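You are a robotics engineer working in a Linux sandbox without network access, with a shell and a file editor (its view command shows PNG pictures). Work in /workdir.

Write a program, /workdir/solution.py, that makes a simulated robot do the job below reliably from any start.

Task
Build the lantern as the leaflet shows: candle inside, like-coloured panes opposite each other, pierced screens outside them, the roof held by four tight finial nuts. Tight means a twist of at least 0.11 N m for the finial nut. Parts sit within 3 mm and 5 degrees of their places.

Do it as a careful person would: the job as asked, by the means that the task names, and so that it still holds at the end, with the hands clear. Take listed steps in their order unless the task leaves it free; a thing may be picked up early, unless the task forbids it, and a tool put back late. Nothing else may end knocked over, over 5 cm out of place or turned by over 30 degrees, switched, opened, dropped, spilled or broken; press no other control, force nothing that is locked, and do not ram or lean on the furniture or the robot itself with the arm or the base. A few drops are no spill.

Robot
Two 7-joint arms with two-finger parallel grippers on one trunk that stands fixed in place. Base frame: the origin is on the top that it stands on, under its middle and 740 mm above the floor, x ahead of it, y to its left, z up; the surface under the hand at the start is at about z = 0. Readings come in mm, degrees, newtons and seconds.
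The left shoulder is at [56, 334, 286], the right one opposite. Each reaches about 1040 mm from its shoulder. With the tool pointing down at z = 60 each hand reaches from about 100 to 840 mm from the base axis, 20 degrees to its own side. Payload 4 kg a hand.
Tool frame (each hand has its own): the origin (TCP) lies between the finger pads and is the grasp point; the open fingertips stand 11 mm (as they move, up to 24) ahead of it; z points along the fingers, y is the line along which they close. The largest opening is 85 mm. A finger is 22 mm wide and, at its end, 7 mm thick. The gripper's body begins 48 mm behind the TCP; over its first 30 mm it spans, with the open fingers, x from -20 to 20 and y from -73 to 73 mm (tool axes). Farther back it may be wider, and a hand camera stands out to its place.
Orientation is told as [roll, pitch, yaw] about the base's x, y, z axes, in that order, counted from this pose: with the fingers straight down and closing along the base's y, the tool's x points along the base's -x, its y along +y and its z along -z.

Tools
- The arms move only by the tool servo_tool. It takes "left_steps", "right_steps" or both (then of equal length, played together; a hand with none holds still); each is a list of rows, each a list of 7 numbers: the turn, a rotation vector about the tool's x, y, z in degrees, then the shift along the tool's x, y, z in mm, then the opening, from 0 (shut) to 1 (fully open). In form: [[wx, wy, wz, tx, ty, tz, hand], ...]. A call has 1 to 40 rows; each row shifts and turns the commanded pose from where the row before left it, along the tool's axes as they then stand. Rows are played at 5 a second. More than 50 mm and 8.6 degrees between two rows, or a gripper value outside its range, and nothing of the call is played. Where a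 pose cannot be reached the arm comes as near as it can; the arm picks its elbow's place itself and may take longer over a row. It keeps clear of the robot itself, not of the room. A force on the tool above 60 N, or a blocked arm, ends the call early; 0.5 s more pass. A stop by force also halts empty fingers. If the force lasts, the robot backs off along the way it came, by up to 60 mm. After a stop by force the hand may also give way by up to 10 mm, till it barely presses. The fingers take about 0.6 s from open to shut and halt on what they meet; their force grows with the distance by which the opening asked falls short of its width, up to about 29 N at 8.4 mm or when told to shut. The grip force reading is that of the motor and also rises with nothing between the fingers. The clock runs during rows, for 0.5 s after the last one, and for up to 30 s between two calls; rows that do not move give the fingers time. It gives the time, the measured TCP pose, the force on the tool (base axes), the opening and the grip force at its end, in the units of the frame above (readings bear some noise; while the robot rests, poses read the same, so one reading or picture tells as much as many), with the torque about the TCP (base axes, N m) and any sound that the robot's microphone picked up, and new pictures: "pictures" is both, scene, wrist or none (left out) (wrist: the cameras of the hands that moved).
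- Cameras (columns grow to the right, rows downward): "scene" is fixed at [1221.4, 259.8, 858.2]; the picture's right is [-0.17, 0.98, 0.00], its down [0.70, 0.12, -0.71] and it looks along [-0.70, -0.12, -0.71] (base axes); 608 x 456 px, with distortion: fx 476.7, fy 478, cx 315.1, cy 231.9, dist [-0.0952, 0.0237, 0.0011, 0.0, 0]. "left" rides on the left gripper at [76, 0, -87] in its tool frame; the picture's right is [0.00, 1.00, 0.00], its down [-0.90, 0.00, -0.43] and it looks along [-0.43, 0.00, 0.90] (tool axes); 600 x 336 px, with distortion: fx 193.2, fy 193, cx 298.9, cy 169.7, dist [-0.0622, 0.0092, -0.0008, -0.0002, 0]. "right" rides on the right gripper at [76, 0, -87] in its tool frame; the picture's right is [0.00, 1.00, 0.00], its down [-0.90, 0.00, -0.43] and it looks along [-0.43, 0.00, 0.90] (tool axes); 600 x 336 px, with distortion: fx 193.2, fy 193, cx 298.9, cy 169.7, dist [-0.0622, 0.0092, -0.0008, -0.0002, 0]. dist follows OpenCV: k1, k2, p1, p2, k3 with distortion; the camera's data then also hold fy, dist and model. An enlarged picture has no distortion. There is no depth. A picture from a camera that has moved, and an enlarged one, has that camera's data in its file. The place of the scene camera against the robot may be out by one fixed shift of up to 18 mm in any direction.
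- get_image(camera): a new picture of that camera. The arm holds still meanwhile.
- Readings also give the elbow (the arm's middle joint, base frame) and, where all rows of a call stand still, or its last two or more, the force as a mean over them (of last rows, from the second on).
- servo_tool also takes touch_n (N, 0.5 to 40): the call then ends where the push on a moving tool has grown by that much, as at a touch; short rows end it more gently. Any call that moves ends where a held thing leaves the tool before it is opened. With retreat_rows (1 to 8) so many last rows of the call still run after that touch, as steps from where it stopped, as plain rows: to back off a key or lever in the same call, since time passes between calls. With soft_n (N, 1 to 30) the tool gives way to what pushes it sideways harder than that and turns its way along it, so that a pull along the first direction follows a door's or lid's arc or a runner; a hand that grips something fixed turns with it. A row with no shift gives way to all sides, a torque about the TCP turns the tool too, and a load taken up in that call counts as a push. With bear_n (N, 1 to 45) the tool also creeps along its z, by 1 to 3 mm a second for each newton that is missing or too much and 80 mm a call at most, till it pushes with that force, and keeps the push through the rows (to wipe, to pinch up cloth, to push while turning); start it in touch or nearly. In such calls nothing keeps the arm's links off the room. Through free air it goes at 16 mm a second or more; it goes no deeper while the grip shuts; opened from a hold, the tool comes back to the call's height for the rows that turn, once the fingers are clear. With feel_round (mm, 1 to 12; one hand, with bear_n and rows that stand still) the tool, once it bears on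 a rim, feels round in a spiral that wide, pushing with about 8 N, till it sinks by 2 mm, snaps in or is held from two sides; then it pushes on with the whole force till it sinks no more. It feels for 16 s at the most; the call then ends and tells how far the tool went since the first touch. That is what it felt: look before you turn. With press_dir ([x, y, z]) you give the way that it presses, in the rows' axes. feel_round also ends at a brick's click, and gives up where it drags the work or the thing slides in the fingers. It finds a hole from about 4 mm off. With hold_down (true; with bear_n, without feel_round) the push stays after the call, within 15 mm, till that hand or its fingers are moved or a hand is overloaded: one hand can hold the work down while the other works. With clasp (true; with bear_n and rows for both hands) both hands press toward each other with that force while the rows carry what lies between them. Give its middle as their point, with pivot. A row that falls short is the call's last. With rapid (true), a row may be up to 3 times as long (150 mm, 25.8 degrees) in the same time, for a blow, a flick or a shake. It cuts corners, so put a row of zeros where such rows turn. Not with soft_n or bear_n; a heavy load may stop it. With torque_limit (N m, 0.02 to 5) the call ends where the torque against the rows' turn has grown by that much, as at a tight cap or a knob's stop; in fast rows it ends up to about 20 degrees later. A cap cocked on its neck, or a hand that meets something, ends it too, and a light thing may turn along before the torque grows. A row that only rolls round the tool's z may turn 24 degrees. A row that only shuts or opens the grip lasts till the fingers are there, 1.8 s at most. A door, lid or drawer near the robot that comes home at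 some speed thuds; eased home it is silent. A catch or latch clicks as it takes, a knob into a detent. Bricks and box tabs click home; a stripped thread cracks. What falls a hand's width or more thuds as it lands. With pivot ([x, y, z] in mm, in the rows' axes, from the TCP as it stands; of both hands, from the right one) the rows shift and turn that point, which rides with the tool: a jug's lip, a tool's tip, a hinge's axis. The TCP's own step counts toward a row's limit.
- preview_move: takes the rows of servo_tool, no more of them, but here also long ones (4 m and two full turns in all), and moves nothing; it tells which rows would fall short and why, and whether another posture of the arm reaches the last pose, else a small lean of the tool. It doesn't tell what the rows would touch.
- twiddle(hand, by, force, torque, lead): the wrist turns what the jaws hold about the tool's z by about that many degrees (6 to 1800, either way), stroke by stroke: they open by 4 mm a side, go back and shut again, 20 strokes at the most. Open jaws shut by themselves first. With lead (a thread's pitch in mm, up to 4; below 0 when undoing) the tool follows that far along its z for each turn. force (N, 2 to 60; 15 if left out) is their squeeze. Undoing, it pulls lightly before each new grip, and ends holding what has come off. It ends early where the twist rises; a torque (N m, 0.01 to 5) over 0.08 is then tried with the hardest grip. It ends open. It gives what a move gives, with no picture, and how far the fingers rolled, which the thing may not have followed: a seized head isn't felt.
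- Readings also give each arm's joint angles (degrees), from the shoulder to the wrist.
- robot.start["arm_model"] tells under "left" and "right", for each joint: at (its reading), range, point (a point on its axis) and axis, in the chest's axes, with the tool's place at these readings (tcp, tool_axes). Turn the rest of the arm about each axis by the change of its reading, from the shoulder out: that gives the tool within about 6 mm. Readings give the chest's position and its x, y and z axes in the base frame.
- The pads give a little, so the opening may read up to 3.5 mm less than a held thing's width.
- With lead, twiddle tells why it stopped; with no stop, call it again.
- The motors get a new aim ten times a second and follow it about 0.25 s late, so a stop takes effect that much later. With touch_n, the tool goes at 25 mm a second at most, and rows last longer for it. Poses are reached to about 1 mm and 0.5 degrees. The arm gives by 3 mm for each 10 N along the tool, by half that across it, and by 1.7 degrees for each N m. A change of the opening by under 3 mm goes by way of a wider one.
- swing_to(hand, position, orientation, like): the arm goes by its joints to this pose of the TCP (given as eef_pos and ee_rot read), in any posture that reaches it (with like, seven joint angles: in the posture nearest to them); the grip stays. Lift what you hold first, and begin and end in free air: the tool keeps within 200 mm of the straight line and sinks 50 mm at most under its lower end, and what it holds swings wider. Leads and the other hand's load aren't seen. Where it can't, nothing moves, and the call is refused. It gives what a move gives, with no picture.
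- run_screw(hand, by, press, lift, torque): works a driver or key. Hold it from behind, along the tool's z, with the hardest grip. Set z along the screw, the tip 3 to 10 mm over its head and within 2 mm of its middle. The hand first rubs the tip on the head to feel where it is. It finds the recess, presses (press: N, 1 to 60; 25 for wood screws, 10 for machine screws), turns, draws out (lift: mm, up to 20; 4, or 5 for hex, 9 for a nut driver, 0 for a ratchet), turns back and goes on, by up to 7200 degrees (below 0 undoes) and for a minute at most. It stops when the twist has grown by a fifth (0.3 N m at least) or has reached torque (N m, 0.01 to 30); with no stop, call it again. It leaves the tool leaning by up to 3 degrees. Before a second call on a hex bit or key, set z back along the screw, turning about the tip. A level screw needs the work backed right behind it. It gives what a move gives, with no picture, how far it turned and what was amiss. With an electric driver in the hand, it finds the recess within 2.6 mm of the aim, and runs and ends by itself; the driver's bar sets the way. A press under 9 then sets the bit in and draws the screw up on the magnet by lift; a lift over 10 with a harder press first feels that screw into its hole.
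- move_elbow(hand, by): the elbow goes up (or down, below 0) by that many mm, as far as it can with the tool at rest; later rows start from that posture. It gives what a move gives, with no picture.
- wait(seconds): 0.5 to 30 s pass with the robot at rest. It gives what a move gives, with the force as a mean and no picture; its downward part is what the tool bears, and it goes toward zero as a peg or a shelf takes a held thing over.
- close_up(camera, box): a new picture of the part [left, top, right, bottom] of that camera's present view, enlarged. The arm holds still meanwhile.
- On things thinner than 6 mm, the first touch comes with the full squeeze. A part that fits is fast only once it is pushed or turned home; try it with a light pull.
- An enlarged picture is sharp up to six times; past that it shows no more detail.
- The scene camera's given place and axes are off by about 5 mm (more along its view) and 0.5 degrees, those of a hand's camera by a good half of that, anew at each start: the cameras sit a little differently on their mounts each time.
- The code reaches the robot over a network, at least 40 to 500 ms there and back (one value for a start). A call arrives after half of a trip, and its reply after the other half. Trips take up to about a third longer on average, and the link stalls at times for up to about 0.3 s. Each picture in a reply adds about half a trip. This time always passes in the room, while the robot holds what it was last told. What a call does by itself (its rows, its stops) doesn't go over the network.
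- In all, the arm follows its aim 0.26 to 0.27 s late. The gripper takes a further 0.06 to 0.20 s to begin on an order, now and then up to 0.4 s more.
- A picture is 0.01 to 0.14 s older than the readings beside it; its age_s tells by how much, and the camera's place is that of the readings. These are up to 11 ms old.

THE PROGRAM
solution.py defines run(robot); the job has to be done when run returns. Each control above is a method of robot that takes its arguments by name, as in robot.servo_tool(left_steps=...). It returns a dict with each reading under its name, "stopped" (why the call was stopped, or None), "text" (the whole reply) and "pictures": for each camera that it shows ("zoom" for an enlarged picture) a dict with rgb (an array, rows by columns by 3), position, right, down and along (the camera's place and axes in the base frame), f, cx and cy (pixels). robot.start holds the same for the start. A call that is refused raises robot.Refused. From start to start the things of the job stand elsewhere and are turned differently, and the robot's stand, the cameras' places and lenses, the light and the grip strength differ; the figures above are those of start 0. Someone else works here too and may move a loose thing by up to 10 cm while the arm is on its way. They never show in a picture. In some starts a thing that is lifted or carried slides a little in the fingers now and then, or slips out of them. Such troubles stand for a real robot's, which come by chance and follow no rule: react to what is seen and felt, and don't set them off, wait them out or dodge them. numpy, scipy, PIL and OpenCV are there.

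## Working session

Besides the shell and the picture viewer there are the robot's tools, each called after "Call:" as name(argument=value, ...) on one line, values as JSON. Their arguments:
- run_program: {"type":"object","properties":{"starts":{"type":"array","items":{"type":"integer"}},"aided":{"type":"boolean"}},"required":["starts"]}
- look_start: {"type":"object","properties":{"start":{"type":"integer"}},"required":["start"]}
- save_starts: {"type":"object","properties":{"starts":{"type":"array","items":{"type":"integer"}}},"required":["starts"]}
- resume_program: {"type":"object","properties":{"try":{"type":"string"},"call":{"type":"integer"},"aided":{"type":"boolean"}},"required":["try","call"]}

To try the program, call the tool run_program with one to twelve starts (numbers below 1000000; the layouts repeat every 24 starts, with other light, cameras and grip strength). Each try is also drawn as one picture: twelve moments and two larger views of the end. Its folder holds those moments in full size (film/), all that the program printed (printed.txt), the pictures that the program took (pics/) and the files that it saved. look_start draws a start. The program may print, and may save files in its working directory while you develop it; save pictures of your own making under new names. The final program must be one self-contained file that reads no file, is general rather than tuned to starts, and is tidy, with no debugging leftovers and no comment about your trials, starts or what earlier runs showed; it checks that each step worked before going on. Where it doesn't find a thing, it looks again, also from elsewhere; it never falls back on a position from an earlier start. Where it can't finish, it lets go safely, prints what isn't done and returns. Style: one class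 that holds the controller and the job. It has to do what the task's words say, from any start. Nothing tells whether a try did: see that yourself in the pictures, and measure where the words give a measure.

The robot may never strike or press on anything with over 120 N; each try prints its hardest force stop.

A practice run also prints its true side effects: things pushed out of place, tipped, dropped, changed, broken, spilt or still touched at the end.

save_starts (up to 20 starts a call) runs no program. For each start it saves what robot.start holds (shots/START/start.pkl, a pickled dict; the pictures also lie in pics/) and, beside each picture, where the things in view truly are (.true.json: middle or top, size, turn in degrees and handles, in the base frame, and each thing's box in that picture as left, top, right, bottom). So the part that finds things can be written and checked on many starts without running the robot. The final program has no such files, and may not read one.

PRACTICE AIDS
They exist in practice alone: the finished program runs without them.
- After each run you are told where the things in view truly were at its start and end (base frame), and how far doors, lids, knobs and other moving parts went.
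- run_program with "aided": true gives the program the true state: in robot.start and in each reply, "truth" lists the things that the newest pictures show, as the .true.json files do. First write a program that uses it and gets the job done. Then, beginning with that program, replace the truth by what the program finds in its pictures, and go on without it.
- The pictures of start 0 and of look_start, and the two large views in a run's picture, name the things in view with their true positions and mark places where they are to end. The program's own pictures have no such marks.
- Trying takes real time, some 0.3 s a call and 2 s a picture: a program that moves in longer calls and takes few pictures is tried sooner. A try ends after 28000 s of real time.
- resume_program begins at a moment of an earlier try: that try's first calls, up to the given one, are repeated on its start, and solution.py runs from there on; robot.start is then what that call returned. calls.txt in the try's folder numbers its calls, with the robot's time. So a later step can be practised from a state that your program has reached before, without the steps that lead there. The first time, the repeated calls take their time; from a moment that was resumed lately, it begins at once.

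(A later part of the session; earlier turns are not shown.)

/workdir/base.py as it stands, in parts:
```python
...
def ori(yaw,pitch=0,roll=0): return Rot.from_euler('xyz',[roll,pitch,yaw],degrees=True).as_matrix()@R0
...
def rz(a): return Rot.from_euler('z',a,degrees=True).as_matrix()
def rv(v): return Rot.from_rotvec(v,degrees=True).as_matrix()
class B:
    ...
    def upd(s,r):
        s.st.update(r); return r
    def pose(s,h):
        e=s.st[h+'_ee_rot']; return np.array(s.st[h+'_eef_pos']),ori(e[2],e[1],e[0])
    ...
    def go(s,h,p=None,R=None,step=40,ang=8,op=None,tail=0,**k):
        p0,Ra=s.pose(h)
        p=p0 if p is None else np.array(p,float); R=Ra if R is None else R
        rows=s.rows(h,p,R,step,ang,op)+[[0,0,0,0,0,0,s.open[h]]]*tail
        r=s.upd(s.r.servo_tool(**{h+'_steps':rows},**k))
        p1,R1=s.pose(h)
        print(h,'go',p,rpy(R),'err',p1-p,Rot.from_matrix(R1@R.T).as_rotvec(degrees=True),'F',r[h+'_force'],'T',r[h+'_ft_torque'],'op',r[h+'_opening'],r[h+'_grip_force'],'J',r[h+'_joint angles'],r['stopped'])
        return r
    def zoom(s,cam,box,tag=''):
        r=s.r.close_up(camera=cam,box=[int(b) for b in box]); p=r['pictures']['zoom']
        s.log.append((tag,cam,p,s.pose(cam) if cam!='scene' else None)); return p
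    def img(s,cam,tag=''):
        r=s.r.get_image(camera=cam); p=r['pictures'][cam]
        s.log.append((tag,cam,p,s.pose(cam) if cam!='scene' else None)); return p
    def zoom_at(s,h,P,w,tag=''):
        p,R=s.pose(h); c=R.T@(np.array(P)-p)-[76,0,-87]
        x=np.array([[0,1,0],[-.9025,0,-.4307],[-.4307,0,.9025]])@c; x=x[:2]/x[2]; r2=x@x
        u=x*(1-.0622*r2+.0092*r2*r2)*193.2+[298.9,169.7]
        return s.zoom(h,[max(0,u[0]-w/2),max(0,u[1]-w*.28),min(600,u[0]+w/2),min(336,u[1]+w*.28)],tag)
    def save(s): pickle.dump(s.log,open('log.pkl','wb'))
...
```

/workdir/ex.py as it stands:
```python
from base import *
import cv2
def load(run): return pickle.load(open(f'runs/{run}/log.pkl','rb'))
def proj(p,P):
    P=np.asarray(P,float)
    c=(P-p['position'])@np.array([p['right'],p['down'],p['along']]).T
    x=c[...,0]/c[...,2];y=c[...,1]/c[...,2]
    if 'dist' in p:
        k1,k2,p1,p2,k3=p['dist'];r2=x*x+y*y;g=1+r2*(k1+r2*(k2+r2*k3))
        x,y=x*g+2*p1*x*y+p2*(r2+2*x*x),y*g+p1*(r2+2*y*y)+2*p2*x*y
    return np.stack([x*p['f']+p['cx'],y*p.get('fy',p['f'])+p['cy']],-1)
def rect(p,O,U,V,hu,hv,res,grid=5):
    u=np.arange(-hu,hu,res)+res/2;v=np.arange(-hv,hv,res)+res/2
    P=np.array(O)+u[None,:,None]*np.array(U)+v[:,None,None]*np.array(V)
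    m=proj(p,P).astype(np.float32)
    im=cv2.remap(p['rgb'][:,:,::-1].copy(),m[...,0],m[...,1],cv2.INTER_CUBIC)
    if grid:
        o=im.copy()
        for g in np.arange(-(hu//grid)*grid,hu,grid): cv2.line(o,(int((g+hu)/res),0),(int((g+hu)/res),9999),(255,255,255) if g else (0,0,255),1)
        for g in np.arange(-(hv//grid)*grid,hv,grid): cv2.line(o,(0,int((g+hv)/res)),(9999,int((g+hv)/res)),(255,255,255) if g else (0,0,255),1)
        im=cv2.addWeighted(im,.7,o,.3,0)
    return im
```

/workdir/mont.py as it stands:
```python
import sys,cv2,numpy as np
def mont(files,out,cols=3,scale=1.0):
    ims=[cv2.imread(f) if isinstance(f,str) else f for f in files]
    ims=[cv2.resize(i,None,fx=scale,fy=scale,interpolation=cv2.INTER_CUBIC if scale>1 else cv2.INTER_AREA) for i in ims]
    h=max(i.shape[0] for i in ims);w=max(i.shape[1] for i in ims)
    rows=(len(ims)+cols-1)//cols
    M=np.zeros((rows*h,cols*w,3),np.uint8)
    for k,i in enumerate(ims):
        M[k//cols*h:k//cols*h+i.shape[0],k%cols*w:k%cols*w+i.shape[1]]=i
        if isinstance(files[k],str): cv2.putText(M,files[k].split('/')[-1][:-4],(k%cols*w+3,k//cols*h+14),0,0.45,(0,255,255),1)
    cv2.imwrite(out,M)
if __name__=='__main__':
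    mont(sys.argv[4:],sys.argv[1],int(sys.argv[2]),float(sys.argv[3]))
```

View /workdir/pics/m.png

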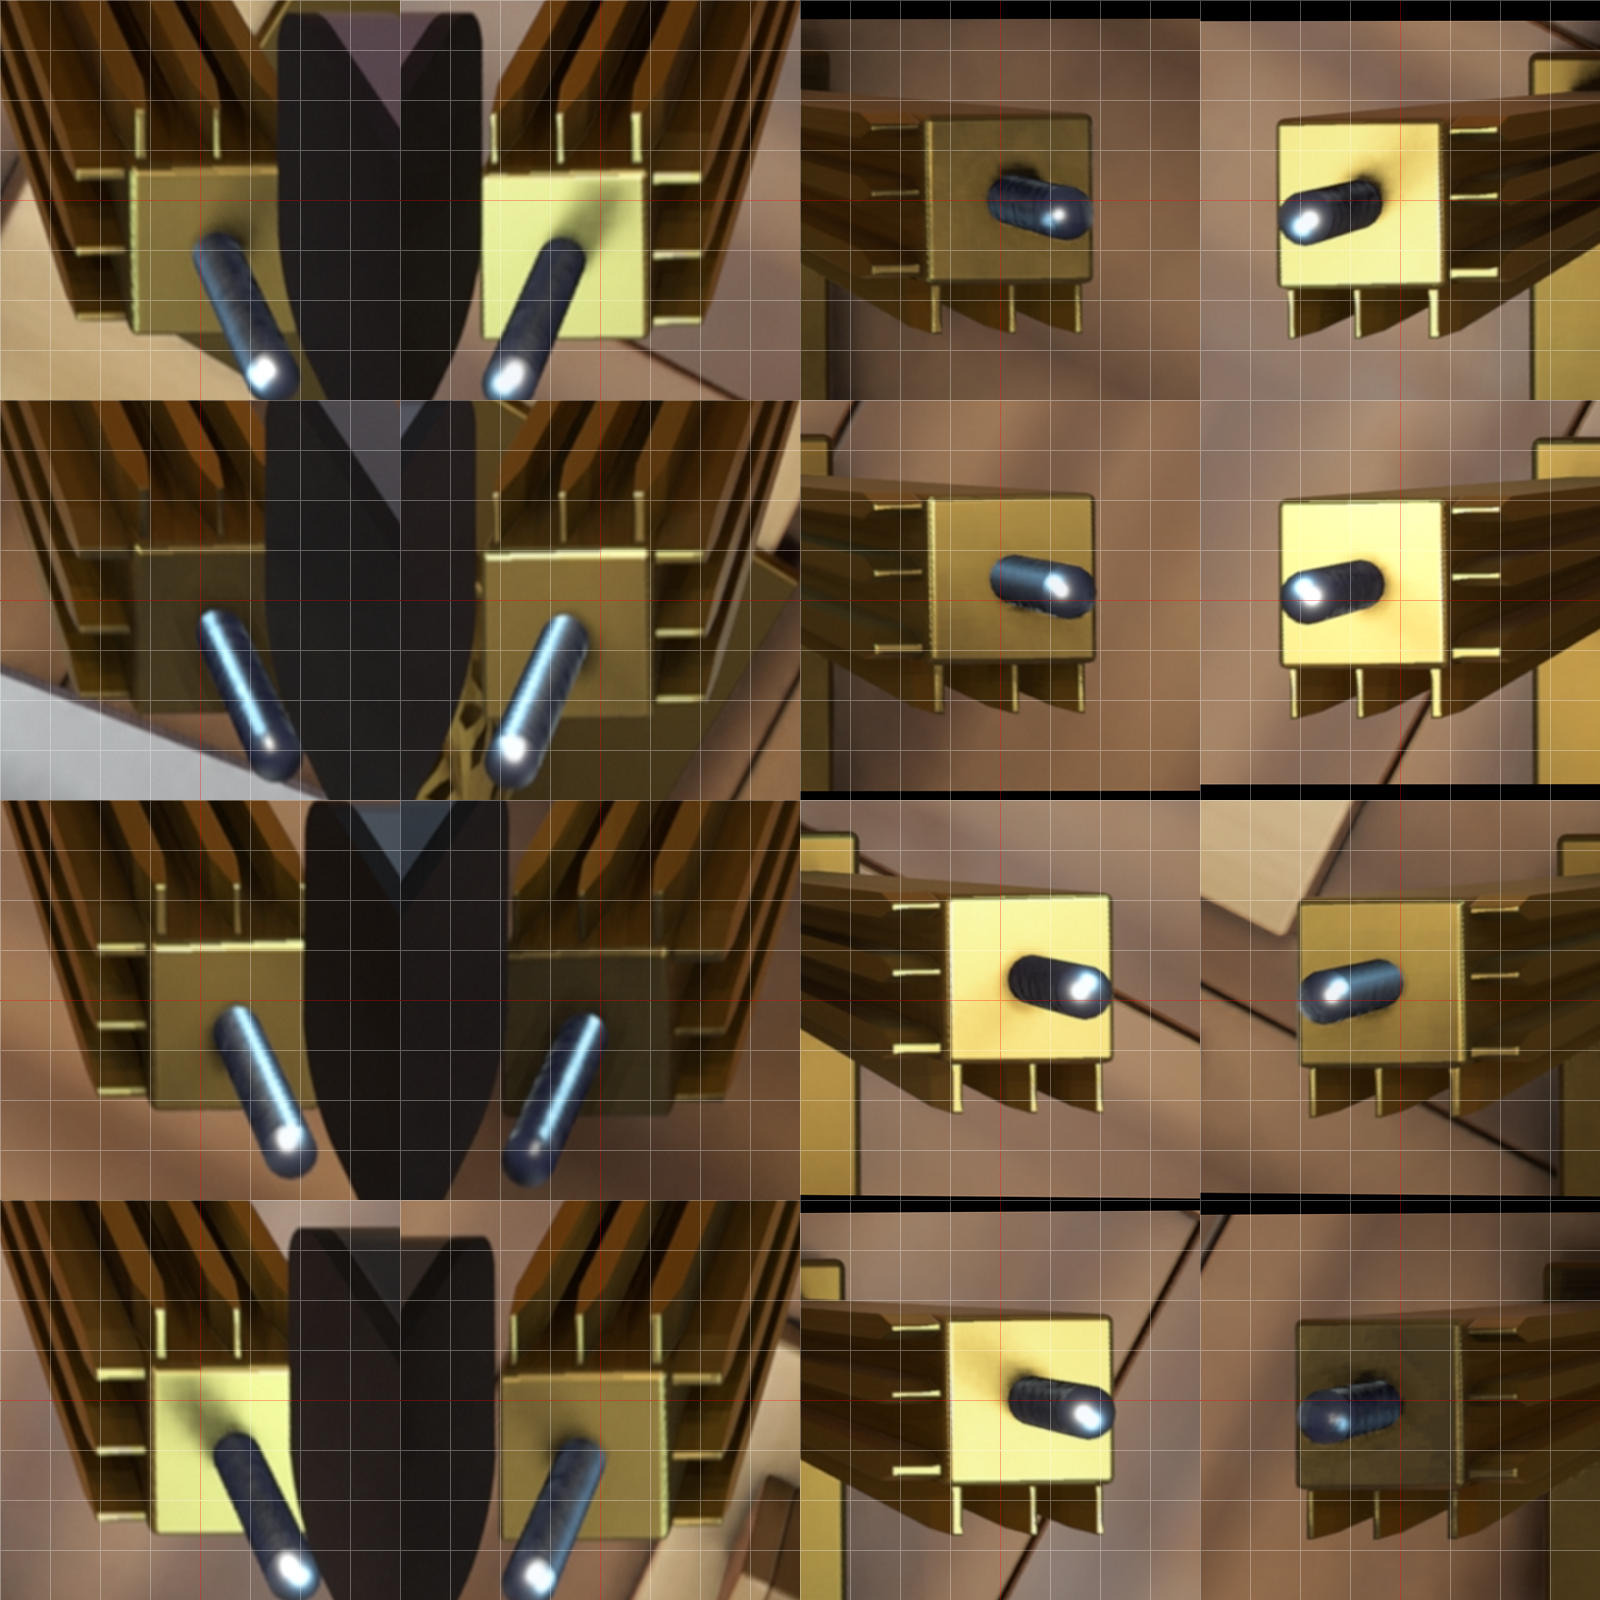

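```bash
cd /workdir; cat >> base.py <<'E'
import sys
def quiet():
    sys.stdout=open('out.txt','w',buffering=1)
def ik(model,h,p,R,chest_z=285.8,seed=None):
    from scipy.optimize import least_squares
    m=model[h]
    def fk(q):
        P=np.array(m['tcp'],float); A=np.array(m['tool_axes']).T; E=np.array(m['point'][3],float)
        for j in range(6,-1,-1):
            Q=rv(np.array(m['axis'][j])/np.linalg.norm(m['axis'][j])*(q[j]-m['at'][j])); o=np.array(m['point'][j])
            P=o+Q@(P-o);A=Q@A
            if j<3: E=o+Q@(E-o)
        return P+[0,0,chest_z],A,E+[0,0,chest_z]
    return fk
E
cat > solution.py <<'E'
import sys; sys.path.insert(0,'/workdir')
from base import *
def run(robot):
    quiet()
    b=B(robot)
    def settle(h,n=3):
        for i in range(n):
            r=b.upd(robot.wait(seconds=.5)); print('   ',r['t'],r[h+'_eef_pos'],r[h+'_ee_rot'],r[h+'_elbow'])
    def off(h):
        p=b.img(h,'full'); P,R=b.pose(h)
        print('  camoff',p['position']-(P+R@[76,0,-87]),Rot.from_matrix(np.array([p['right'],p['down'],p['along']]).T@(R@np.array([[0,1,0],[-.9025,0,-.4307],[-.4307,0,.9025]]).T).T).as_rotvec(degrees=True))
    b.go('right',[300,-250,350],ori(-60)); settle('right'); off('right')
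    r=b.upd(robot.servo_tool(right_steps=[[0,0,0,0,0,0,1]])); print(r['text']); settle('right')
    h='left'
    for p,yaw in (([500,250,300],60),([500,250,300],120),([560,250,300],180)):
        b.go(h,p,ori(yaw)); settle(h); off(h)
    # roof
    for yaw in (180,90):
        b.go(h,np.array([572,276,150])+rz(yaw)@[10,0,0],ori(yaw)); settle(h,2); off(h)
        b.zoom_at(h,[572,276,20],260,'roof'); b.zoom_at(h,[572,276,70],100,'knob')
    b.go(h,[572,276,200],ori(180))
    for yaw in (180,100):
        b.go(h,np.array([558,141,80])+rz(yaw)@[30,0,0],ori(yaw)); settle(h,2); off(h)
        b.zoom_at(h,[558,141,15],100,'nut')
    b.go(h,[600,141,200],ori(180))
    b.go(h,[700,300,160],ori(180)); settle(h,2); off(h)
    b.zoom_at(h,[726,308,50],150,'candle')
    b.go(h,[600,250,350],ori(180))
    h='right'
    for p,yaw in (([300,-200,300],-90),([300,-140,250],-132),([330,-180,220],-132),([330,-180,220],-222),([240,-100,220],-222)):
        b.go(h,p,ori(yaw)); settle(h,2); off(h)
        b.zoom(h,[150,40,450,208],'rack')
    b.save()
E
```

```text
(no output)
```

Call:
run_program(starts=[0])

```text
start 0: the program ran to its end; ended at 85 s after 79 calls; force stops 0; side effects: none; picture: runs/006_start0/film.png
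truly, at the start (base frame, mm): lantern frame middle [372.0, 148.0, 80.0], turned -17.0 degrees; pierced screen middle [281.0, -242.0, 70.0], turned -42.0 degrees; pierced screen middle [316.0, -203.0, 70.0], turned -42.0 degrees; pierced screen middle [351.0, -164.0, 70.0], turned -42.0 degrees; pierced screen middle [386.0, -126.0, 70.0], turned -42.0 degrees; orange pane middle [185.0, -154.0, 70.0], turned -42.0 degrees; purple pane middle [220.0, -115.0, 70.0], turned -42.0 degrees; orange pane middle [255.0, -77.0, 70.0], turned -42.0 degrees; purple pane middle [290.0, -38.0, 70.0], turned -42.0 degrees; pillar candle middle [726.0, 308.0, 51.0], turned -8.0 degrees; lantern roof middle [572.0, 276.0, 48.0], turned -139.0 degrees; finial nut middle [558.0, 141.0, 15.0], turned 70.0 degrees; finial nut middle [603.0, 2.0, 15.0], turned -34.0 degrees; finial nut middle [755.0, 163.0, 23.0], turned 25.0 degrees; finial nut middle [785.0, 102.0, 15.0], turned 142.0 degrees; lantern sheet board middle [286.0, -139.0, 15.0], turned 48.0 degrees
truly, at the end (base frame, mm): lantern frame middle [372.0, 148.0, 80.0], turned -17.0 degrees; pierced screen middle [281.0, -242.0, 70.0], turned -42.0 degrees; pierced screen middle [316.0, -203.0, 70.0], turned -42.0 degrees; pierced screen middle [351.0, -164.0, 70.0], turned -42.0 degrees; pierced screen middle [386.0, -126.0, 70.0], turned -42.0 degrees; orange pane middle [185.0, -154.0, 70.0], turned -42.0 degrees; purple pane middle [220.0, -115.0, 70.0], turned -42.0 degrees; orange pane middle [255.0, -77.0, 70.0], turned -42.0 degrees; purple pane middle [290.0, -38.0, 70.0], turned -42.0 degrees; pillar candle middle [726.0, 308.0, 51.0], turned -8.0 degrees; lantern roof middle [572.0, 276.0, 48.0], turned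 -139.0 degrees; finial nut middle [558.0, 141.0, 15.0], turned 70.0 degrees; finial nut middle [603.0, 2.0, 15.0], turned -34.0 degrees; finial nut middle [755.0, 163.0, 23.0], turned 25.0 degrees; finial nut middle [785.0, 102.0, 15.0], turned 142.0 degrees; lantern sheet board middle [286.0, -139.0, 15.0], turned 48.0 degrees
```

```bash
cd /workdir; grep -v "^left_\|^right_\|^chest" runs/006_start0/out.txt | cut -c1-220; python3 mont.py pics/m.png 3 1 $(ls runs/006_start0/pics/*zoom.png)
```

```text
right go [ 300. -250.  350.] [  0.   0. -60.] err [-0.4 -1.6 -0.6] [-0.05  0.09 -0.1 ] F [0.1, 0.1, 0.1] T [0.03, -0.02, -0.03] op 85.4 0.2 J [6.1, -7.9, -9.8, 105.7, -1.3, 82.2, 104.3] None
    3.4 [299.9, -250.5, 349.4] [-0.1, 0.0, -60.1] [1.0, -340.8, 704.6]
    4.6 [299.9, -250.5, 349.4] [-0.1, 0.0, -60.1] [1.0, -340.8, 704.6]
    5.8 [299.9, -250.5, 349.4] [-0.1, 0.0, -60.1] [1.0, -340.8, 704.6]
  camoff [-0.05 -0.26  0.1 ] [ 0.04 -0.02  0.  ]
t: 6.9
right joints allow a turn about the tool's z of: [290.0, -70.0]
    8.1 [299.9, -250.5, 349.4] [-0.1, 0.0, -60.1] [1.0, -340.8, 704.6]
    9.2 [299.9, -250.5, 349.4] [-0.1, 0.0, -60.1] [1.0, -340.8, 704.6]
    10.4 [299.9, -250.5, 349.4] [-0.1, 0.0, -60.1] [1.0, -340.8, 704.6]
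left go [500. 250. 300.] [ 0.  0. 60.] err [-0.3 -0.4 -0.4] [0.2  0.35 0.1 ] F [0.1, 0.4, -0.4] T [-0.02, -0.02, 0.0] op 85.1 0.0 J [-28.0, 34.0, -66.8, 81.9, 31.0, 84.5, 81.7] None
    13.8 [499.4, 249.6, 299.7] [0.3, -0.1, 60.0] [254.9, 450.6, 636.4]
    15.0 [499.4, 249.6, 299.6] [0.3, -0.1, 60.0] [254.9, 450.6, 636.4]
    16.2 [499.4, 249.6, 299.6] [0.3, -0.1, 60.0] [254.9, 450.6, 636.4]
  camoff [ 0.38 -1.92  0.33] [-0.04 -0.04 -0.07]
left go [500. 250. 300.] [  0.   0. 120.] err [0.9 0.4 0.7] [-0.48 -0.16 -0.  ] F [-0.5, -0.7, 0.3] T [0.0, 0.01, -0.01] op 85.1 0.1 J [-22.5, 27.5, -51.3, 82.4, 21.1, 79.9, 30.8] None
    19.9 [500.9, 250.4, 300.7] [0.1, 0.5, 119.9] [233.4, 409.3, 662.2]
    21.1 [500.9, 250.4, 300.7] [0.1, 0.5, 119.9] [233.4, 409.3, 662.2]
    22.2 [500.9, 250.4, 300.7] [0.1, 0.5, 119.9] [233.4, 409.3, 662.2]
  camoff [ 0.66 -2.05  0.04] [ 0.01 -0.09 -0.03]
left go [560. 250. 300.] [  0.   0. 180.] err [-0.3  0.1 -0.8] [ 0.1 -0.3  0.2] F [-0.2, 0.5, 0.1] T [-0.06, 0.0, -0.01] op 85.1 0.0 J [-10.0, 31.4, -34.1, 70.8, 17.3, 82.6, -22.5] None
    26.0 [559.8, 250.3, 299.2] [-0.1, 0.2, -179.9] [270.5, 374.4, 648.9]
    27.2 [559.8, 250.3, 299.3] [-0.1, 0.2, -179.9] [270.5, 374.4, 648.9]
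    28.3 [559.8, 250.3, 299.2] [-0.1, 0.2, -179.9] [270.5, 374.4, 648.9]
  camoff [ 0.7  -1.58  0.34] [ 0.06 -0.08 -0.02]
left go [562. 276. 150.] [  0.   0. 180.] err [-0.3  0.4 -0.1] [ 0.2  0.2 -0. ] F [-1.1, -0.4, 1.1] T [0.02, -0.02, 0.0] op 85.1 0.1 J [-12.6, 39.2, -31.4, 87.0, 22.4, 60.3, -24.4] None
    31.2 [561.5, 276.5, 150.2] [-0.2, -0.1, -179.9] [314.0, 394.7, 616.6]
    32.4 [561.4, 276.5, 150.1] [-0.2, -0.1, -179.9] [315.7, 396.9, 614.2]
  camoff [ 0.55 -1.73 -0.27] [ 0.03 -0.07 -0.07]
left go [572. 286. 150.] [ 0.  0. 90.] err [0.6 0.5 0.9] [ 0.   0.1 -0.2] F [0.3, -0.2, 0.1] T [-0.03, -0.01, 0.03] op 85.1 0.1 J [-24.1, 47.8, -54.1, 84.4, 40.1, 68.5, 54.3] None
    37.4 [572.5, 286.2, 150.8] [0.1, 0.0, 90.0] [338.8, 462.2, 571.6]
    38.6 [572.5, 286.2, 150.8] [0.1, 0.0, 90.0] [338.8, 462.2, 571.6]
  camoff [ 0.45 -2.2   0.2 ] [-0.03 -0.   -0.03]
left go [572. 276. 200.] [  0.   0. 180.] err [-0.3 -0.5  0.3] [-0.3 -0.1 -0. ] F [-0.1, -0.2, -0.3] T [0.0, 0.01, -0.01] op 85.1 0.0 J [-13.2, 37.0, -33.1, 80.8, 20.4, 68.0, -22.1] None
left go [528. 141.  80.] [  0.   0. 180.] err [-0.9  0.6 -1.9] [ 0.3  0.2 -0.1] F [0.0, -0.2, 0.1] T [0.06, 0.05, 0.0] op 85.1 0.0 J [5.0, 44.9, -28.3, 91.4, 25.9, 50.7, -43.1] None
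    45.2 [527.0, 141.5, 78.8] [-0.2, -0.1, 179.9] [352.5, 311.6, 589.7]
    46.4 [526.9, 141.5, 78.7] [-0.2, -0.1, 179.9] [352.5, 311.6, 589.7]
  camoff [ 0.85 -1.66  0.13] [-0.02 -0.03 -0.03]
left go [552.79 170.54  80.  ] [  0.   0. 100.] err [0.51 0.26 0.3 ] [ 0.12 -0.08 -0.2 ] F [0.0, 0.6, -0.2] T [-0.01, 0.05, -0.02] op 85.1 0.0 J [-8.3, 52.3, -47.6, 88.0, 43.0, 59.3, 29.2] None
    50.7 [553.3, 170.8, 80.4] [-0.1, -0.1, 100.0] [383.2, 388.1, 550.4]
    51.9 [553.3, 170.8, 80.3] [-0.1, -0.1, 100.0] [383.2, 388.1, 550.4]
  camoff [ 0.83 -2.18  0.13] [ 0.02 -0.02 -0.04]
left go [600. 141. 200.] [  0.   0. 180.] err [0.6 0.4 1. ] [-0.2 -0.1 -0. ] F [0.2, -0.3, 0.1] T [-0.02, 0.04, -0.03] op 85.1 0.0 J [3.3, 44.4, -32.8, 66.6, 23.0, 75.0, -34.3] None
left go [700. 300. 160.] [  0.   0. 180.] err [-0.1 -1.  -0.3] [ 0.   0.3 -0.3] F [0.0, -1.6, 0.7] T [0.09, -0.04, 0.0] op 85.1 0.1 J [-8.2, 56.4, -31.1, 49.0, 25.9, 80.2, -14.9] None
    58.1 [699.6, 299.0, 159.8] [-0.3, -0.2, 179.8] [404.3, 386.0, 521.3]
    59.3 [699.6, 299.0, 159.7] [-0.3, -0.2, 179.8] [404.3, 386.0, 521.3]
  camoff [ 0.7  -1.58  0.07] [-0.02 -0.08 -0.07]
left go [600. 250. 350.] [  0.   0. 180.] err [-1.6  0.2  0.2] [-0.2 -0.3 -0.2] F [0.9, -0.1, -1.4] T [-0.01, 0.05, 0.01] op 85.1 0.1 J [-6.7, 36.7, -34.8, 52.3, 19.9, 95.6, -20.1] None
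right go [ 300. -200.  300.] [  0.   0. -90.] err [-0.3  0.5  0.1] [-0.2 -0.2  0. ] F [-0.2, 0.4, 0.5] T [-0.01, -0.04, -0.03] op 85.4 0.0 J [8.2, -3.3, -19.0, 110.9, -0.8, 72.1, 63.1] None
    64.3 [299.9, -199.7, 300.6] [0.3, -0.1, -89.8] [30.9, -339.8, 706.2]
    65.5 [299.9, -199.7, 300.6] [0.3, -0.1, -89.8] [32.8, -340.7, 707.4]
  camoff [ 0.32 -0.25 -0.07] [ 0.07 -0.05 -0.05]
right go [ 300. -140.  250.] [   0.    0. -132.] err [-0.1  0.6  0.7] [-0.03  0.56 -0.  ] F [0.6, 0.6, -0.5] T [0.0, 0.0, 0.02] op 85.4 0.1 J [15.2, 5.2, -24.5, 112.8, 2.1, 62.9, 7.4] None
    69.1 [300.1, -139.8, 251.2] [-0.4, -0.2, -131.9] [95.2, -327.5, 702.5]
    70.2 [300.1, -139.8, 251.1] [-0.4, -0.2, -131.9] [95.2, -327.5, 702.5]
  camoff [ 0.19 -0.19 -0.23] [-0.03 -0.06  0.03]
right go [ 330. -180.  220.] [   0.    0. -132.] err [ 0.  -0.6 -1.9] [ 0.28  0.01 -0.3 ] F [-1.3, -1.3, 0.2] T [0.01, -0.05, -0.02] op 85.4 0.0 J [9.8, 7.5, -20.7, 117.1, 2.9, 55.8, 15.7] None
    73.0 [329.7, -180.2, 218.5] [0.0, 0.3, -132.3] [113.2, -329.2, 704.1]
    74.2 [329.7, -180.2, 218.5] [0.0, 0.3, -132.3] [113.2, -329.2, 704.1]
  camoff [ 0.66 -0.17 -0.1 ] [ 0.05 -0.11 -0.01]
right go [ 330. -180.  220.] [  0.   0. 138.] err [-0.1  0.4  0.3] [-0.36  0.05  0.2 ] F [-0.1, 1.0, -0.5] T [-0.02, 0.08, -0.04] op 85.4 0.1 J [18.7, 7.1, -11.6, 116.7, 2.0, 56.6, -73.2] None
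    79.0 [329.7, -179.8, 220.6] [0.1, 0.1, 138.3] [106.4, -320.1, 705.2]
    80.1 [329.7, -179.8, 220.6] [0.1, 0.1, 138.3] [108.0, -321.8, 702.0]
  camoff [ 0.27 -0.66 -0.33] [-0.05 -0.05 -0.02]
right go [ 240. -100.  220.] [  0.   0. 138.] err [0.1 0.4 0.4] [ 0.08 -0.21 -0.2 ] F [0.4, -0.7, 0.1] T [-0.02, -0.01, 0.01] op 85.4 0.1 J [32.5, 5.0, -20.8, 119.2, 2.3, 55.9, -96.6] None
    83.5 [240.1, -100.2, 220.6] [-0.2, 0.0, 137.8] [90.6, -316.8, 706.9]
    84.6 [240.1, -100.2, 220.5] [-0.2, 0.0, 137.8] [90.6, -316.8, 706.9]
  camoff [ 0.4  -0.62 -0.2 ] [ 0.02 -0.05 -0.05]
```

View /workdir/pics/m.png

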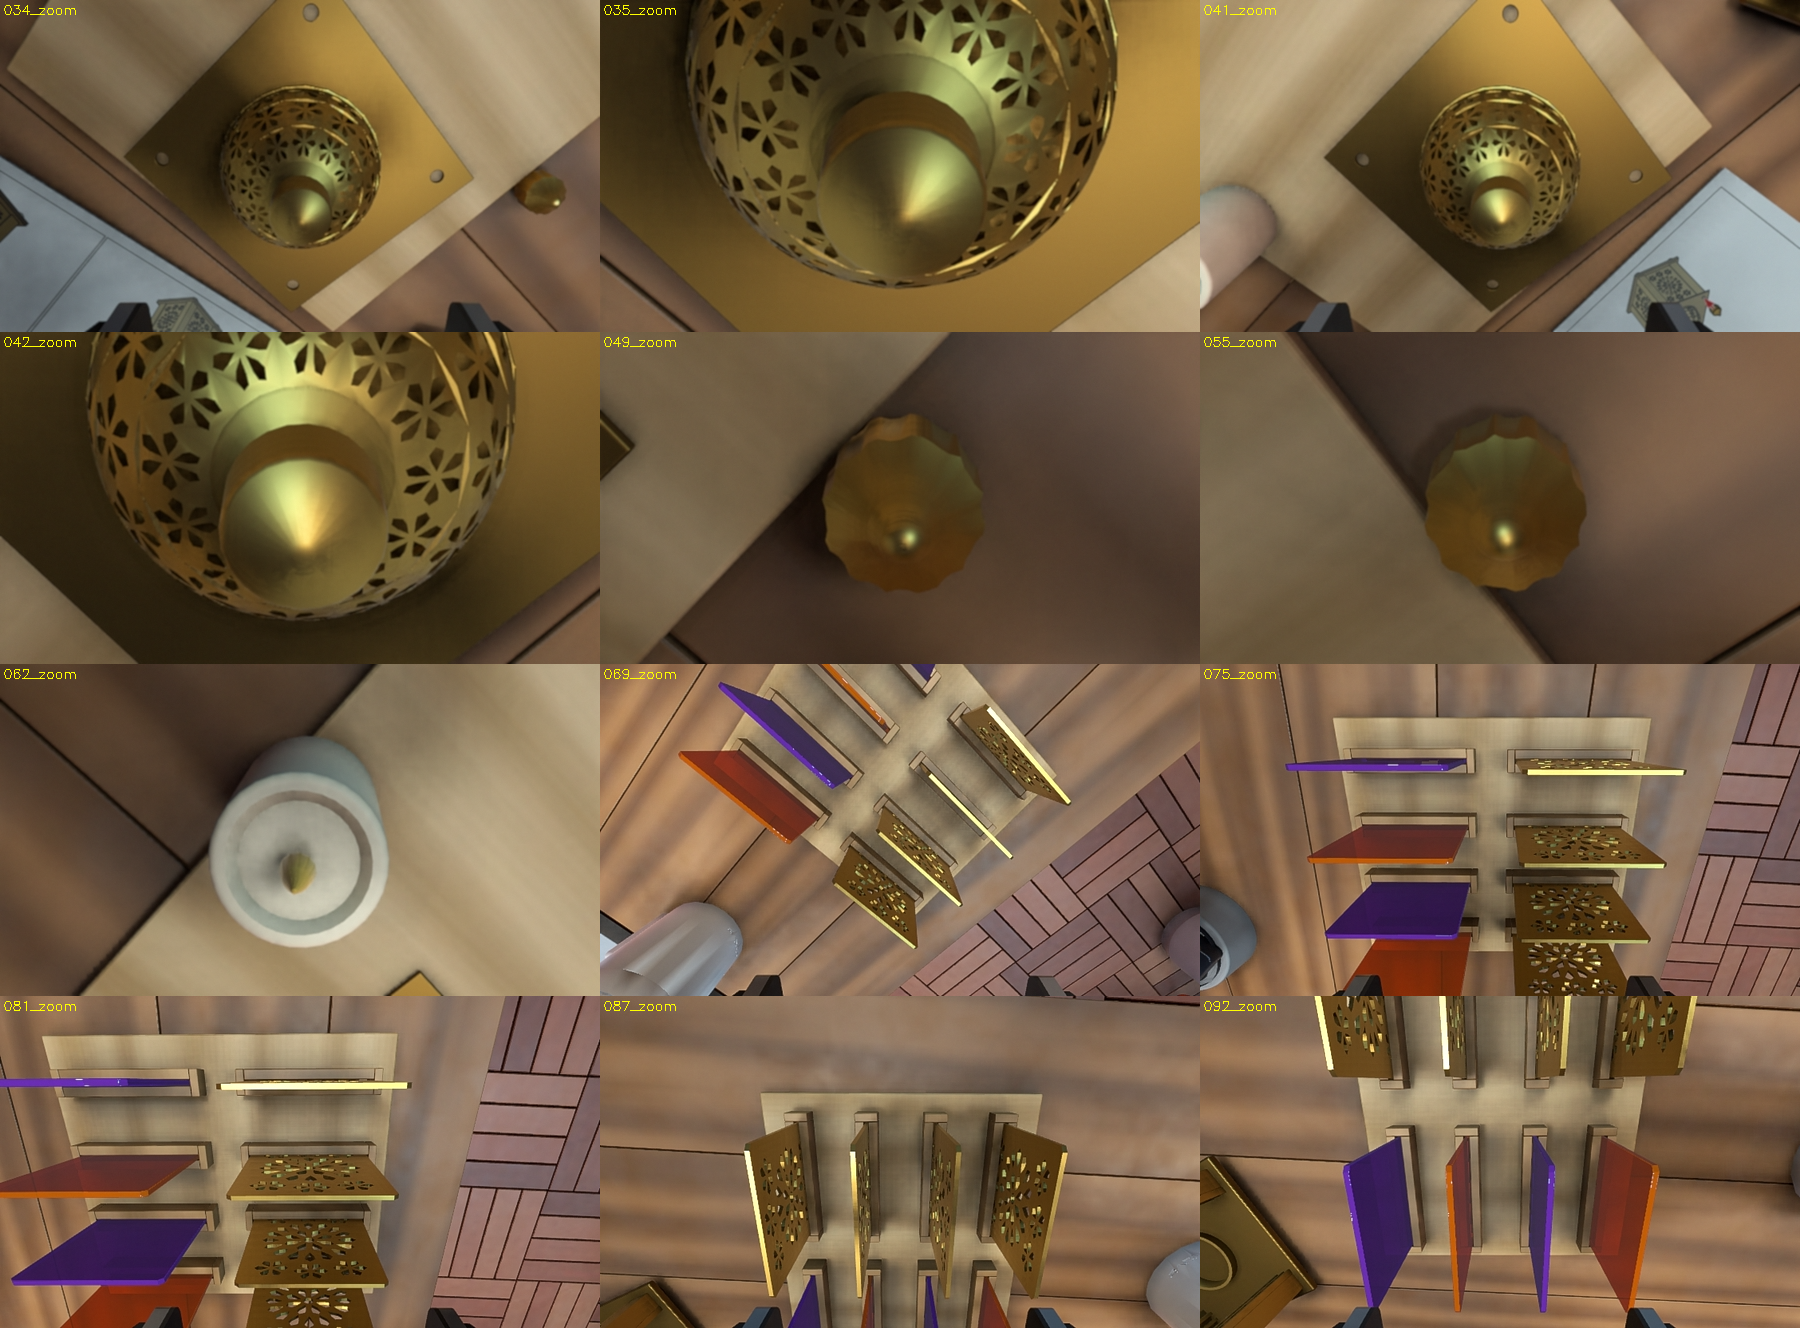

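```bash
cd /workdir; cat > geo1.py <<'E'
from ex import *
from scipy.optimize import least_squares
from scipy.ndimage import map_coordinates, gaussian_filter
from mont import mont
L=[l for l in load('005_start0') if not l[0].startswith('full')]
names=['x','y','yaw','mx','my','mz','rx','ry','rz','a','w','top','bz','ro','ri','rh','fin0','fin1','fin2','fl','fz']
x0=np.array([372.6,146.7,-17,0,0,0,0,0,0,53.5,8,145,10,27,23.5,18,-7.2,.25,6.9,5,145.])
def cam(p,x):
    C=np.array([p['right'],p['down'],p['along']]).T
    q=dict(p); q['position']=p['position']+C@x[3:6]; C=C@rv(x[6:9]); q['right'],q['down'],q['along']=C.T; return q
def model(x):
    d=dict(zip(names,x)); P=[];T=[];K=[]
    def seg(a,b,n,k):
        a=np.array(a,float);b=np.array(b,float)
        for t in np.linspace(.1,.9,n): P.append(a+t*(b-a));T.append((b-a)/np.linalg.norm(b-a));K.append(k)
    a,w,z=d['a'],d['w'],d['top']
    for sx in(1,-1):
        for sy in(1,-1):
            for e in(1,-1):
                seg([sx*a+e*w,sy*a-w,z],[sx*a+e*w,sy*a+w,z],8,0); seg([sx*a-w,sy*a+e*w,z],[sx*a+w,sy*a+e*w,z],8,0)
            for f in('fin0','fin1','fin2'):
                seg([sx*(a+d[f]),sy*(a-w-1),d['fz']],[sx*(a+d[f]),sy*(a-w-4.5),d['fz']],4,1)
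                seg([sx*(a-w-1),sy*(a+d[f]),d['fz']],[sx*(a-w-4.5),sy*(a+d[f]),d['fz']],4,1)
    for e in(1,-1):
        seg([e*70,-35,d['bz']],[e*70,35,d['bz']],15,2);seg([-35,e*70,d['bz']],[35,e*70,d['bz']],15,2)
    for r in('ro','ri'):
        for t in np.arange(0,6.28,.2): P.append([d[r]*np.cos(t),d[r]*np.sin(t),d['rh']]);T.append([-np.sin(t),np.cos(t),0]);K.append(2)
    Q=rz(x[2]); return np.array(P)@Q.T+[x[0],x[1],0],np.array(T)@Q.T,np.array(K)
x=x0.copy()
G=[gaussian_filter(np.log(p['rgb'].astype(float)+20),(.8,.8,0)) for _,_,p,_ in L]
for rng in(2.5,1.5,1,.8,.8):
    obs=[];P,T,K=model(x)
    for (tag,_,p,_),g in zip(L,G):
        c=cam(p,x);u=proj(c,P);t=proj(c,P+T*.1)-u;t/=np.linalg.norm(t,axis=1)[:,None];n=t[:,::-1]*[1,-1]
        s=p['f']/np.linalg.norm(P-c['position'],axis=1)
        ok=(u[:,0]>15)&(u[:,0]<585)&(u[:,1]>15)&(u[:,1]<315)&((K==2) if tag[0]=='z' else (K<2)&(np.linalg.norm(u-[300,166],axis=1)<150))
        i=np.where(ok)[0];o=np.linspace(-1,1,41)[None]*rng*s[i,None]*(1+(K[i,None]==2)*.7)
        pr=lambda sh:np.stack([map_coordinates(g[...,ch],[u[i,1,None]+(o+sh)*n[i,1,None],u[i,0,None]+(o+sh)*n[i,0,None]],order=1) for ch in range(3)],-1)
        e=np.linalg.norm(pr(.7)-pr(-.7),axis=-1); rd=(2*pr(0)-pr(4)-pr(-4)).sum(-1)
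        e=np.where(K[i,None]==1,rd,e);j=e.argmax(1);good=(e.max(1)>.08)&(j>0)&(j<40)
        i=i[good];obs.append((i,u[i]+n[i]*o[good,j[good]][:,None],n[i],s[i]))
    def res(x):
        P,_,_=model(x)
        return np.concatenate([((proj(cam(l[2],x),P[i])-m)*n).sum(1)/s for l,(i,m,n,s) in zip(L,obs)]+[(x-x0)*.01])
    r=least_squares(res,x,loss='cauchy',f_scale=.2);x=r.x
    print(np.median(abs(r.fun)),dict(zip(names,x.round(2).tolist())))
pickle.dump(x,open('geo1.pkl','wb'))
ims=[]
Q=rz(x[2]);F=np.array([x[0],x[1],0])
ims.append(rect(cam(L[3][2],x),F+Q@[-x[9],x[9]-x[10]-5,130],Q[:,0],[0,0,-1],20,30,.1))
ims.append(rect(cam(L[2][2],x),F+Q@[x[9]-x[10]-5,-x[9],130],Q[:,1],[0,0,-1],20,30,.1))
ims.append(rect(cam(L[2][2],x),F+Q@[x[9],-x[9],145],Q[:,1],[0,0,-1],20,30,.1))
ims.append(rect(cam(L[0][2],x),F+[0,0,x[12]],Q[:,1],Q[:,0],75,75,.25,10))
mont(ims,'pics/m.png',4)
E
python3 geo1.py
```

```text
0.15939793160248483 {'x': 372.71, 'y': 146.65, 'yaw': -17.08, 'mx': -0.03, 'my': -11.28, 'mz': 15.98, 'rx': 0.16, 'ry': 0.05, 'rz': 0.35, 'a': 56.14, 'w': 8.38, 'top': 117.9, 'bz': -11.14, 'ro': 26.08, 'ri': 26.07, 'rh': -8.39, 'fin0': -7.27, 'fin1': 0.65, 'fin2': 7.49, 'fl': 5.0, 'fz': 117.13}
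0.15453370858575236 {'x': 372.72, 'y': 146.66, 'yaw': -18.0, 'mx': 1.09, 'my': -12.95, 'mz': 23.32, 'rx': 0.19, 'ry': -0.34, 'rz': 1.16, 'a': 54.88, 'w': 8.19, 'top': 113.92, 'bz': -18.25, 'ro': 25.57, 'ri': 25.57, 'rh': -9.32, 'fin0': -7.13, 'fin1': 0.62, 'fin2': 7.29, 'fl': 5.0, 'fz': 113.17}
0.14726320551424782 {'x': 372.72, 'y': 146.65, 'yaw': -18.16, 'mx': 1.26, 'my': -13.37, 'mz': 24.33, 'rx': 0.19, 'ry': -0.41, 'rz': 1.32, 'a': 54.87, 'w': 8.2, 'top': 112.85, 'bz': -19.53, 'ro': 25.56, 'ri': 25.56, 'rh': -10.46, 'fin0': -7.14, 'fin1': 0.6, 'fin2': 7.27, 'fl': 5.0, 'fz': 112.12}
0.13921624450476655 {'x': 372.73, 'y': 146.65, 'yaw': -18.32, 'mx': 1.46, 'my': -13.47, 'mz': 24.39, 'rx': 0.18, 'ry': -0.48, 'rz': 1.47, 'a': 54.89, 'w': 8.2, 'top': 112.71, 'bz': -19.86, 'ro': 25.57, 'ri': 25.57, 'rh': -10.54, 'fin0': -7.14, 'fin1': 0.61, 'fin2': 7.28, 'fl': 5.0, 'fz': 111.97}
0.1379173859628868 {'x': 372.73, 'y': 146.66, 'yaw': -18.41, 'mx': 1.56, 'my': -13.7, 'mz': 24.85, 'rx': 0.18, 'ry': -0.52, 'rz': 1.55, 'a': 54.9, 'w': 8.2, 'top': 112.18, 'bz': -20.38, 'ro': 25.57, 'ri': 25.57, 'rh': -11.07, 'fin0': -7.14, 'fin1': 0.61, 'fin2': 7.29, 'fl': 5.0, 'fz': 111.44}
```

View /workdir/pics/m.png

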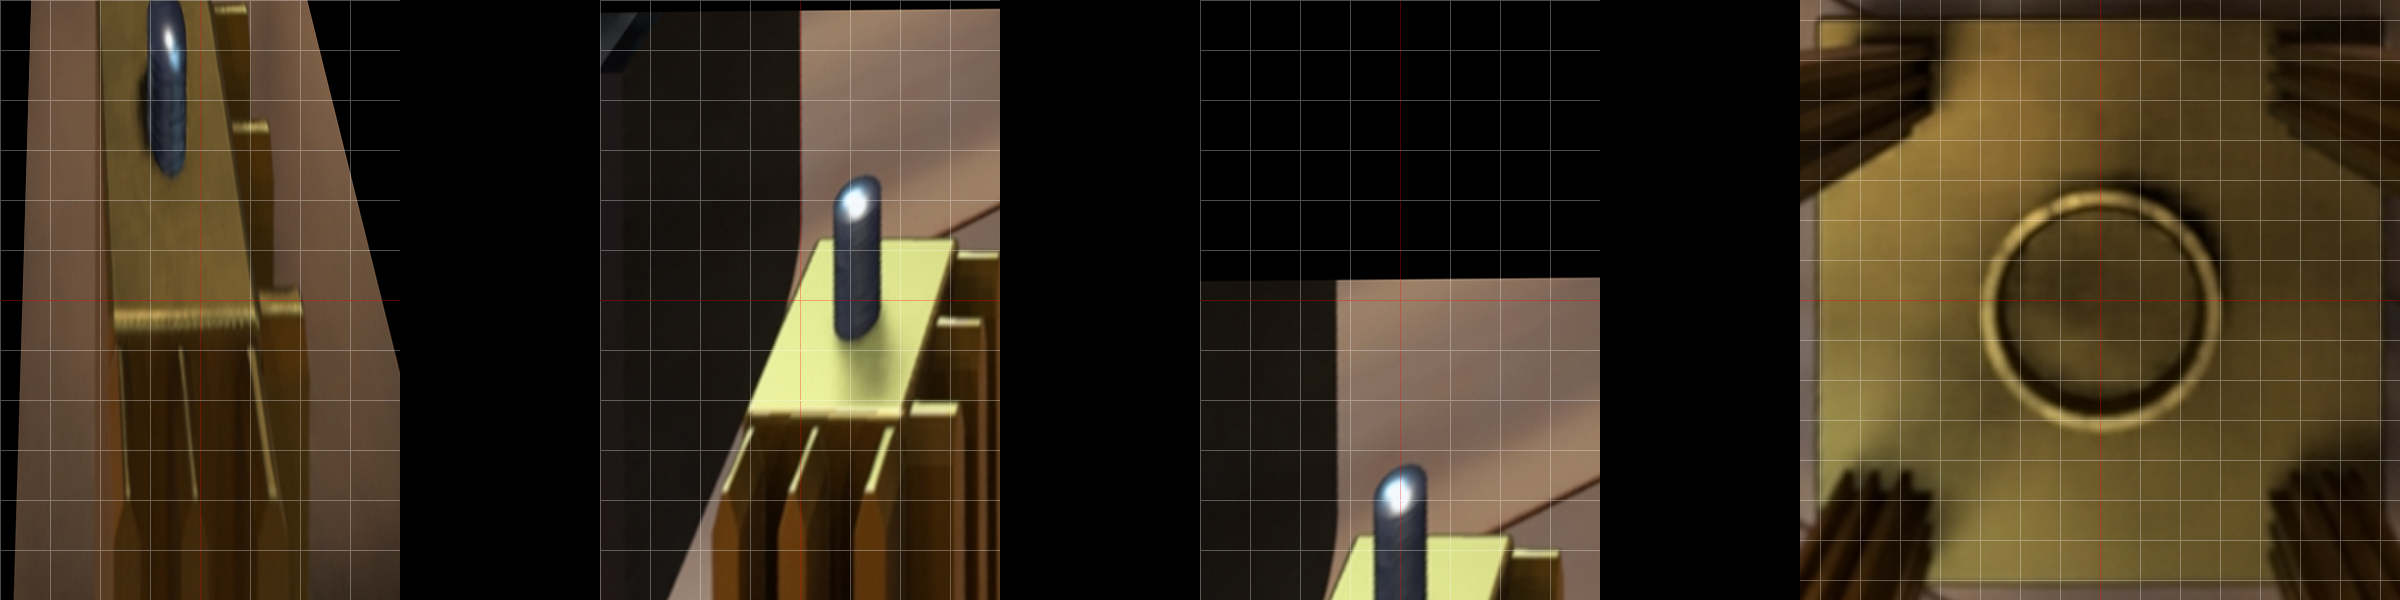

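```bash
cd /workdir; cat > solution.py <<'E'
import sys; sys.path.insert(0,'/workdir')
from base import *
def run(robot):
    quiet()
    b=B(robot)
    F=np.array([372,148,0.]); fy=-17
    b.go('right',[300,-250,350],ori(-60))
    h='left'
    b.go(h,[372,200,300],ori(73))
    k=0
    for yaw,dx,dy,z,pitch,roll in ((90,10,0,210,0,0),(90,-40,30,260,0,0),(135,20,-20,220,0,0),(180,50,0,200,0,0),(180,-10,-30,300,0,0),(180,-70,0,210,-25,0),(180,90,0,240,20,0),(180,0,60,220,0,-20),(180,0,-60,220,0,20),(180,-150,0,170,-45,0)):
        Q=rz(fy+yaw)
        R=Q@ori(0,pitch,roll); p=F+Q@[dx,dy,z]
        b.go(h,p,R,tail=3)
        for i in range(3 if k<6 else 0):
            b.go(h,p,R,tail=2)
        k+=1
        b.zoom_at(h,F+[0,0,10],200,f'z{yaw}')
        for sx,sy in((1,1),(1,-1),(-1,1),(-1,-1)):
            try: b.zoom_at(h,F+Q@[sx*53,sy*53,145],100,f'post{yaw}_{sx}_{sy}')
            except Exception as e: print(e)
    b.go(h,F+[0,0,300],ori(163))
    b.save()
E
```

```text
(no output)
```

Call:
run_program(starts=[0])

```text
start 0: the program ran to its end; ended at 66 s after 81 calls; force stops 0; side effects: none; picture: runs/007_start0/film.png
truly, at the start (base frame, mm): lantern frame middle [372.0, 148.0, 80.0], turned -17.0 degrees; pierced screen middle [281.0, -242.0, 70.0], turned -42.0 degrees; pierced screen middle [316.0, -203.0, 70.0], turned -42.0 degrees; pierced screen middle [351.0, -164.0, 70.0], turned -42.0 degrees; pierced screen middle [386.0, -126.0, 70.0], turned -42.0 degrees; orange pane middle [185.0, -154.0, 70.0], turned -42.0 degrees; purple pane middle [220.0, -115.0, 70.0], turned -42.0 degrees; orange pane middle [255.0, -77.0, 70.0], turned -42.0 degrees; purple pane middle [290.0, -38.0, 70.0], turned -42.0 degrees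; pillar candle middle [726.0, 308.0, 51.0], turned -8.0 degrees; lantern roof middle [572.0, 276.0, 48.0], turned -139.0 degrees; finial nut middle [558.0, 141.0, 15.0], turned 70.0 degrees; finial nut middle [603.0, 2.0, 15.0], turned -34.0 degrees; finial nut middle [755.0, 163.0, 23.0], turned 25.0 degrees; finial nut middle [785.0, 102.0, 15.0], turned 142.0 degrees; lantern sheet board middle [286.0, -139.0, 15.0], turned 48.0 degrees
truly, at the end (base frame, mm): lantern frame middle [372.0, 148.0, 80.0], turned -17.0 degrees; pierced screen middle [281.0, -242.0, 70.0], turned -42.0 degrees; pierced screen middle [316.0, -203.0, 70.0], turned -42.0 degrees; pierced screen middle [351.0, -164.0, 70.0], turned -42.0 degrees; pierced screen middle [386.0, -126.0, 70.0], turned -42.0 degrees; orange pane middle [185.0, -154.0, 70.0], turned -42.0 degrees; purple pane middle [220.0, -115.0, 70.0], turned -42.0 degrees; orange pane middle [255.0, -77.0, 70.0], turned -42.0 degrees; purple pane middle [290.0, -38.0, 70.0], turned -42.0 degrees; pillar candle middle [726.0, 308.0, 51.0], turned -8.0 degrees; lantern roof middle [572.0, 276.0, 48.0], turned -139.0 degrees; finial nut middle [558.0, 141.0, 15.0], turned 70.0 degrees; finial nut middle [603.0, 2.0, 15.0], turned -34.0 degrees; finial nut middle [755.0, 163.0, 23.0], turned 25.0 degrees; finial nut middle [785.0, 102.0, 15.0], turned 142.0 degrees; lantern sheet board middle [286.0, -139.0, 15.0], turned 48.0 degrees
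```

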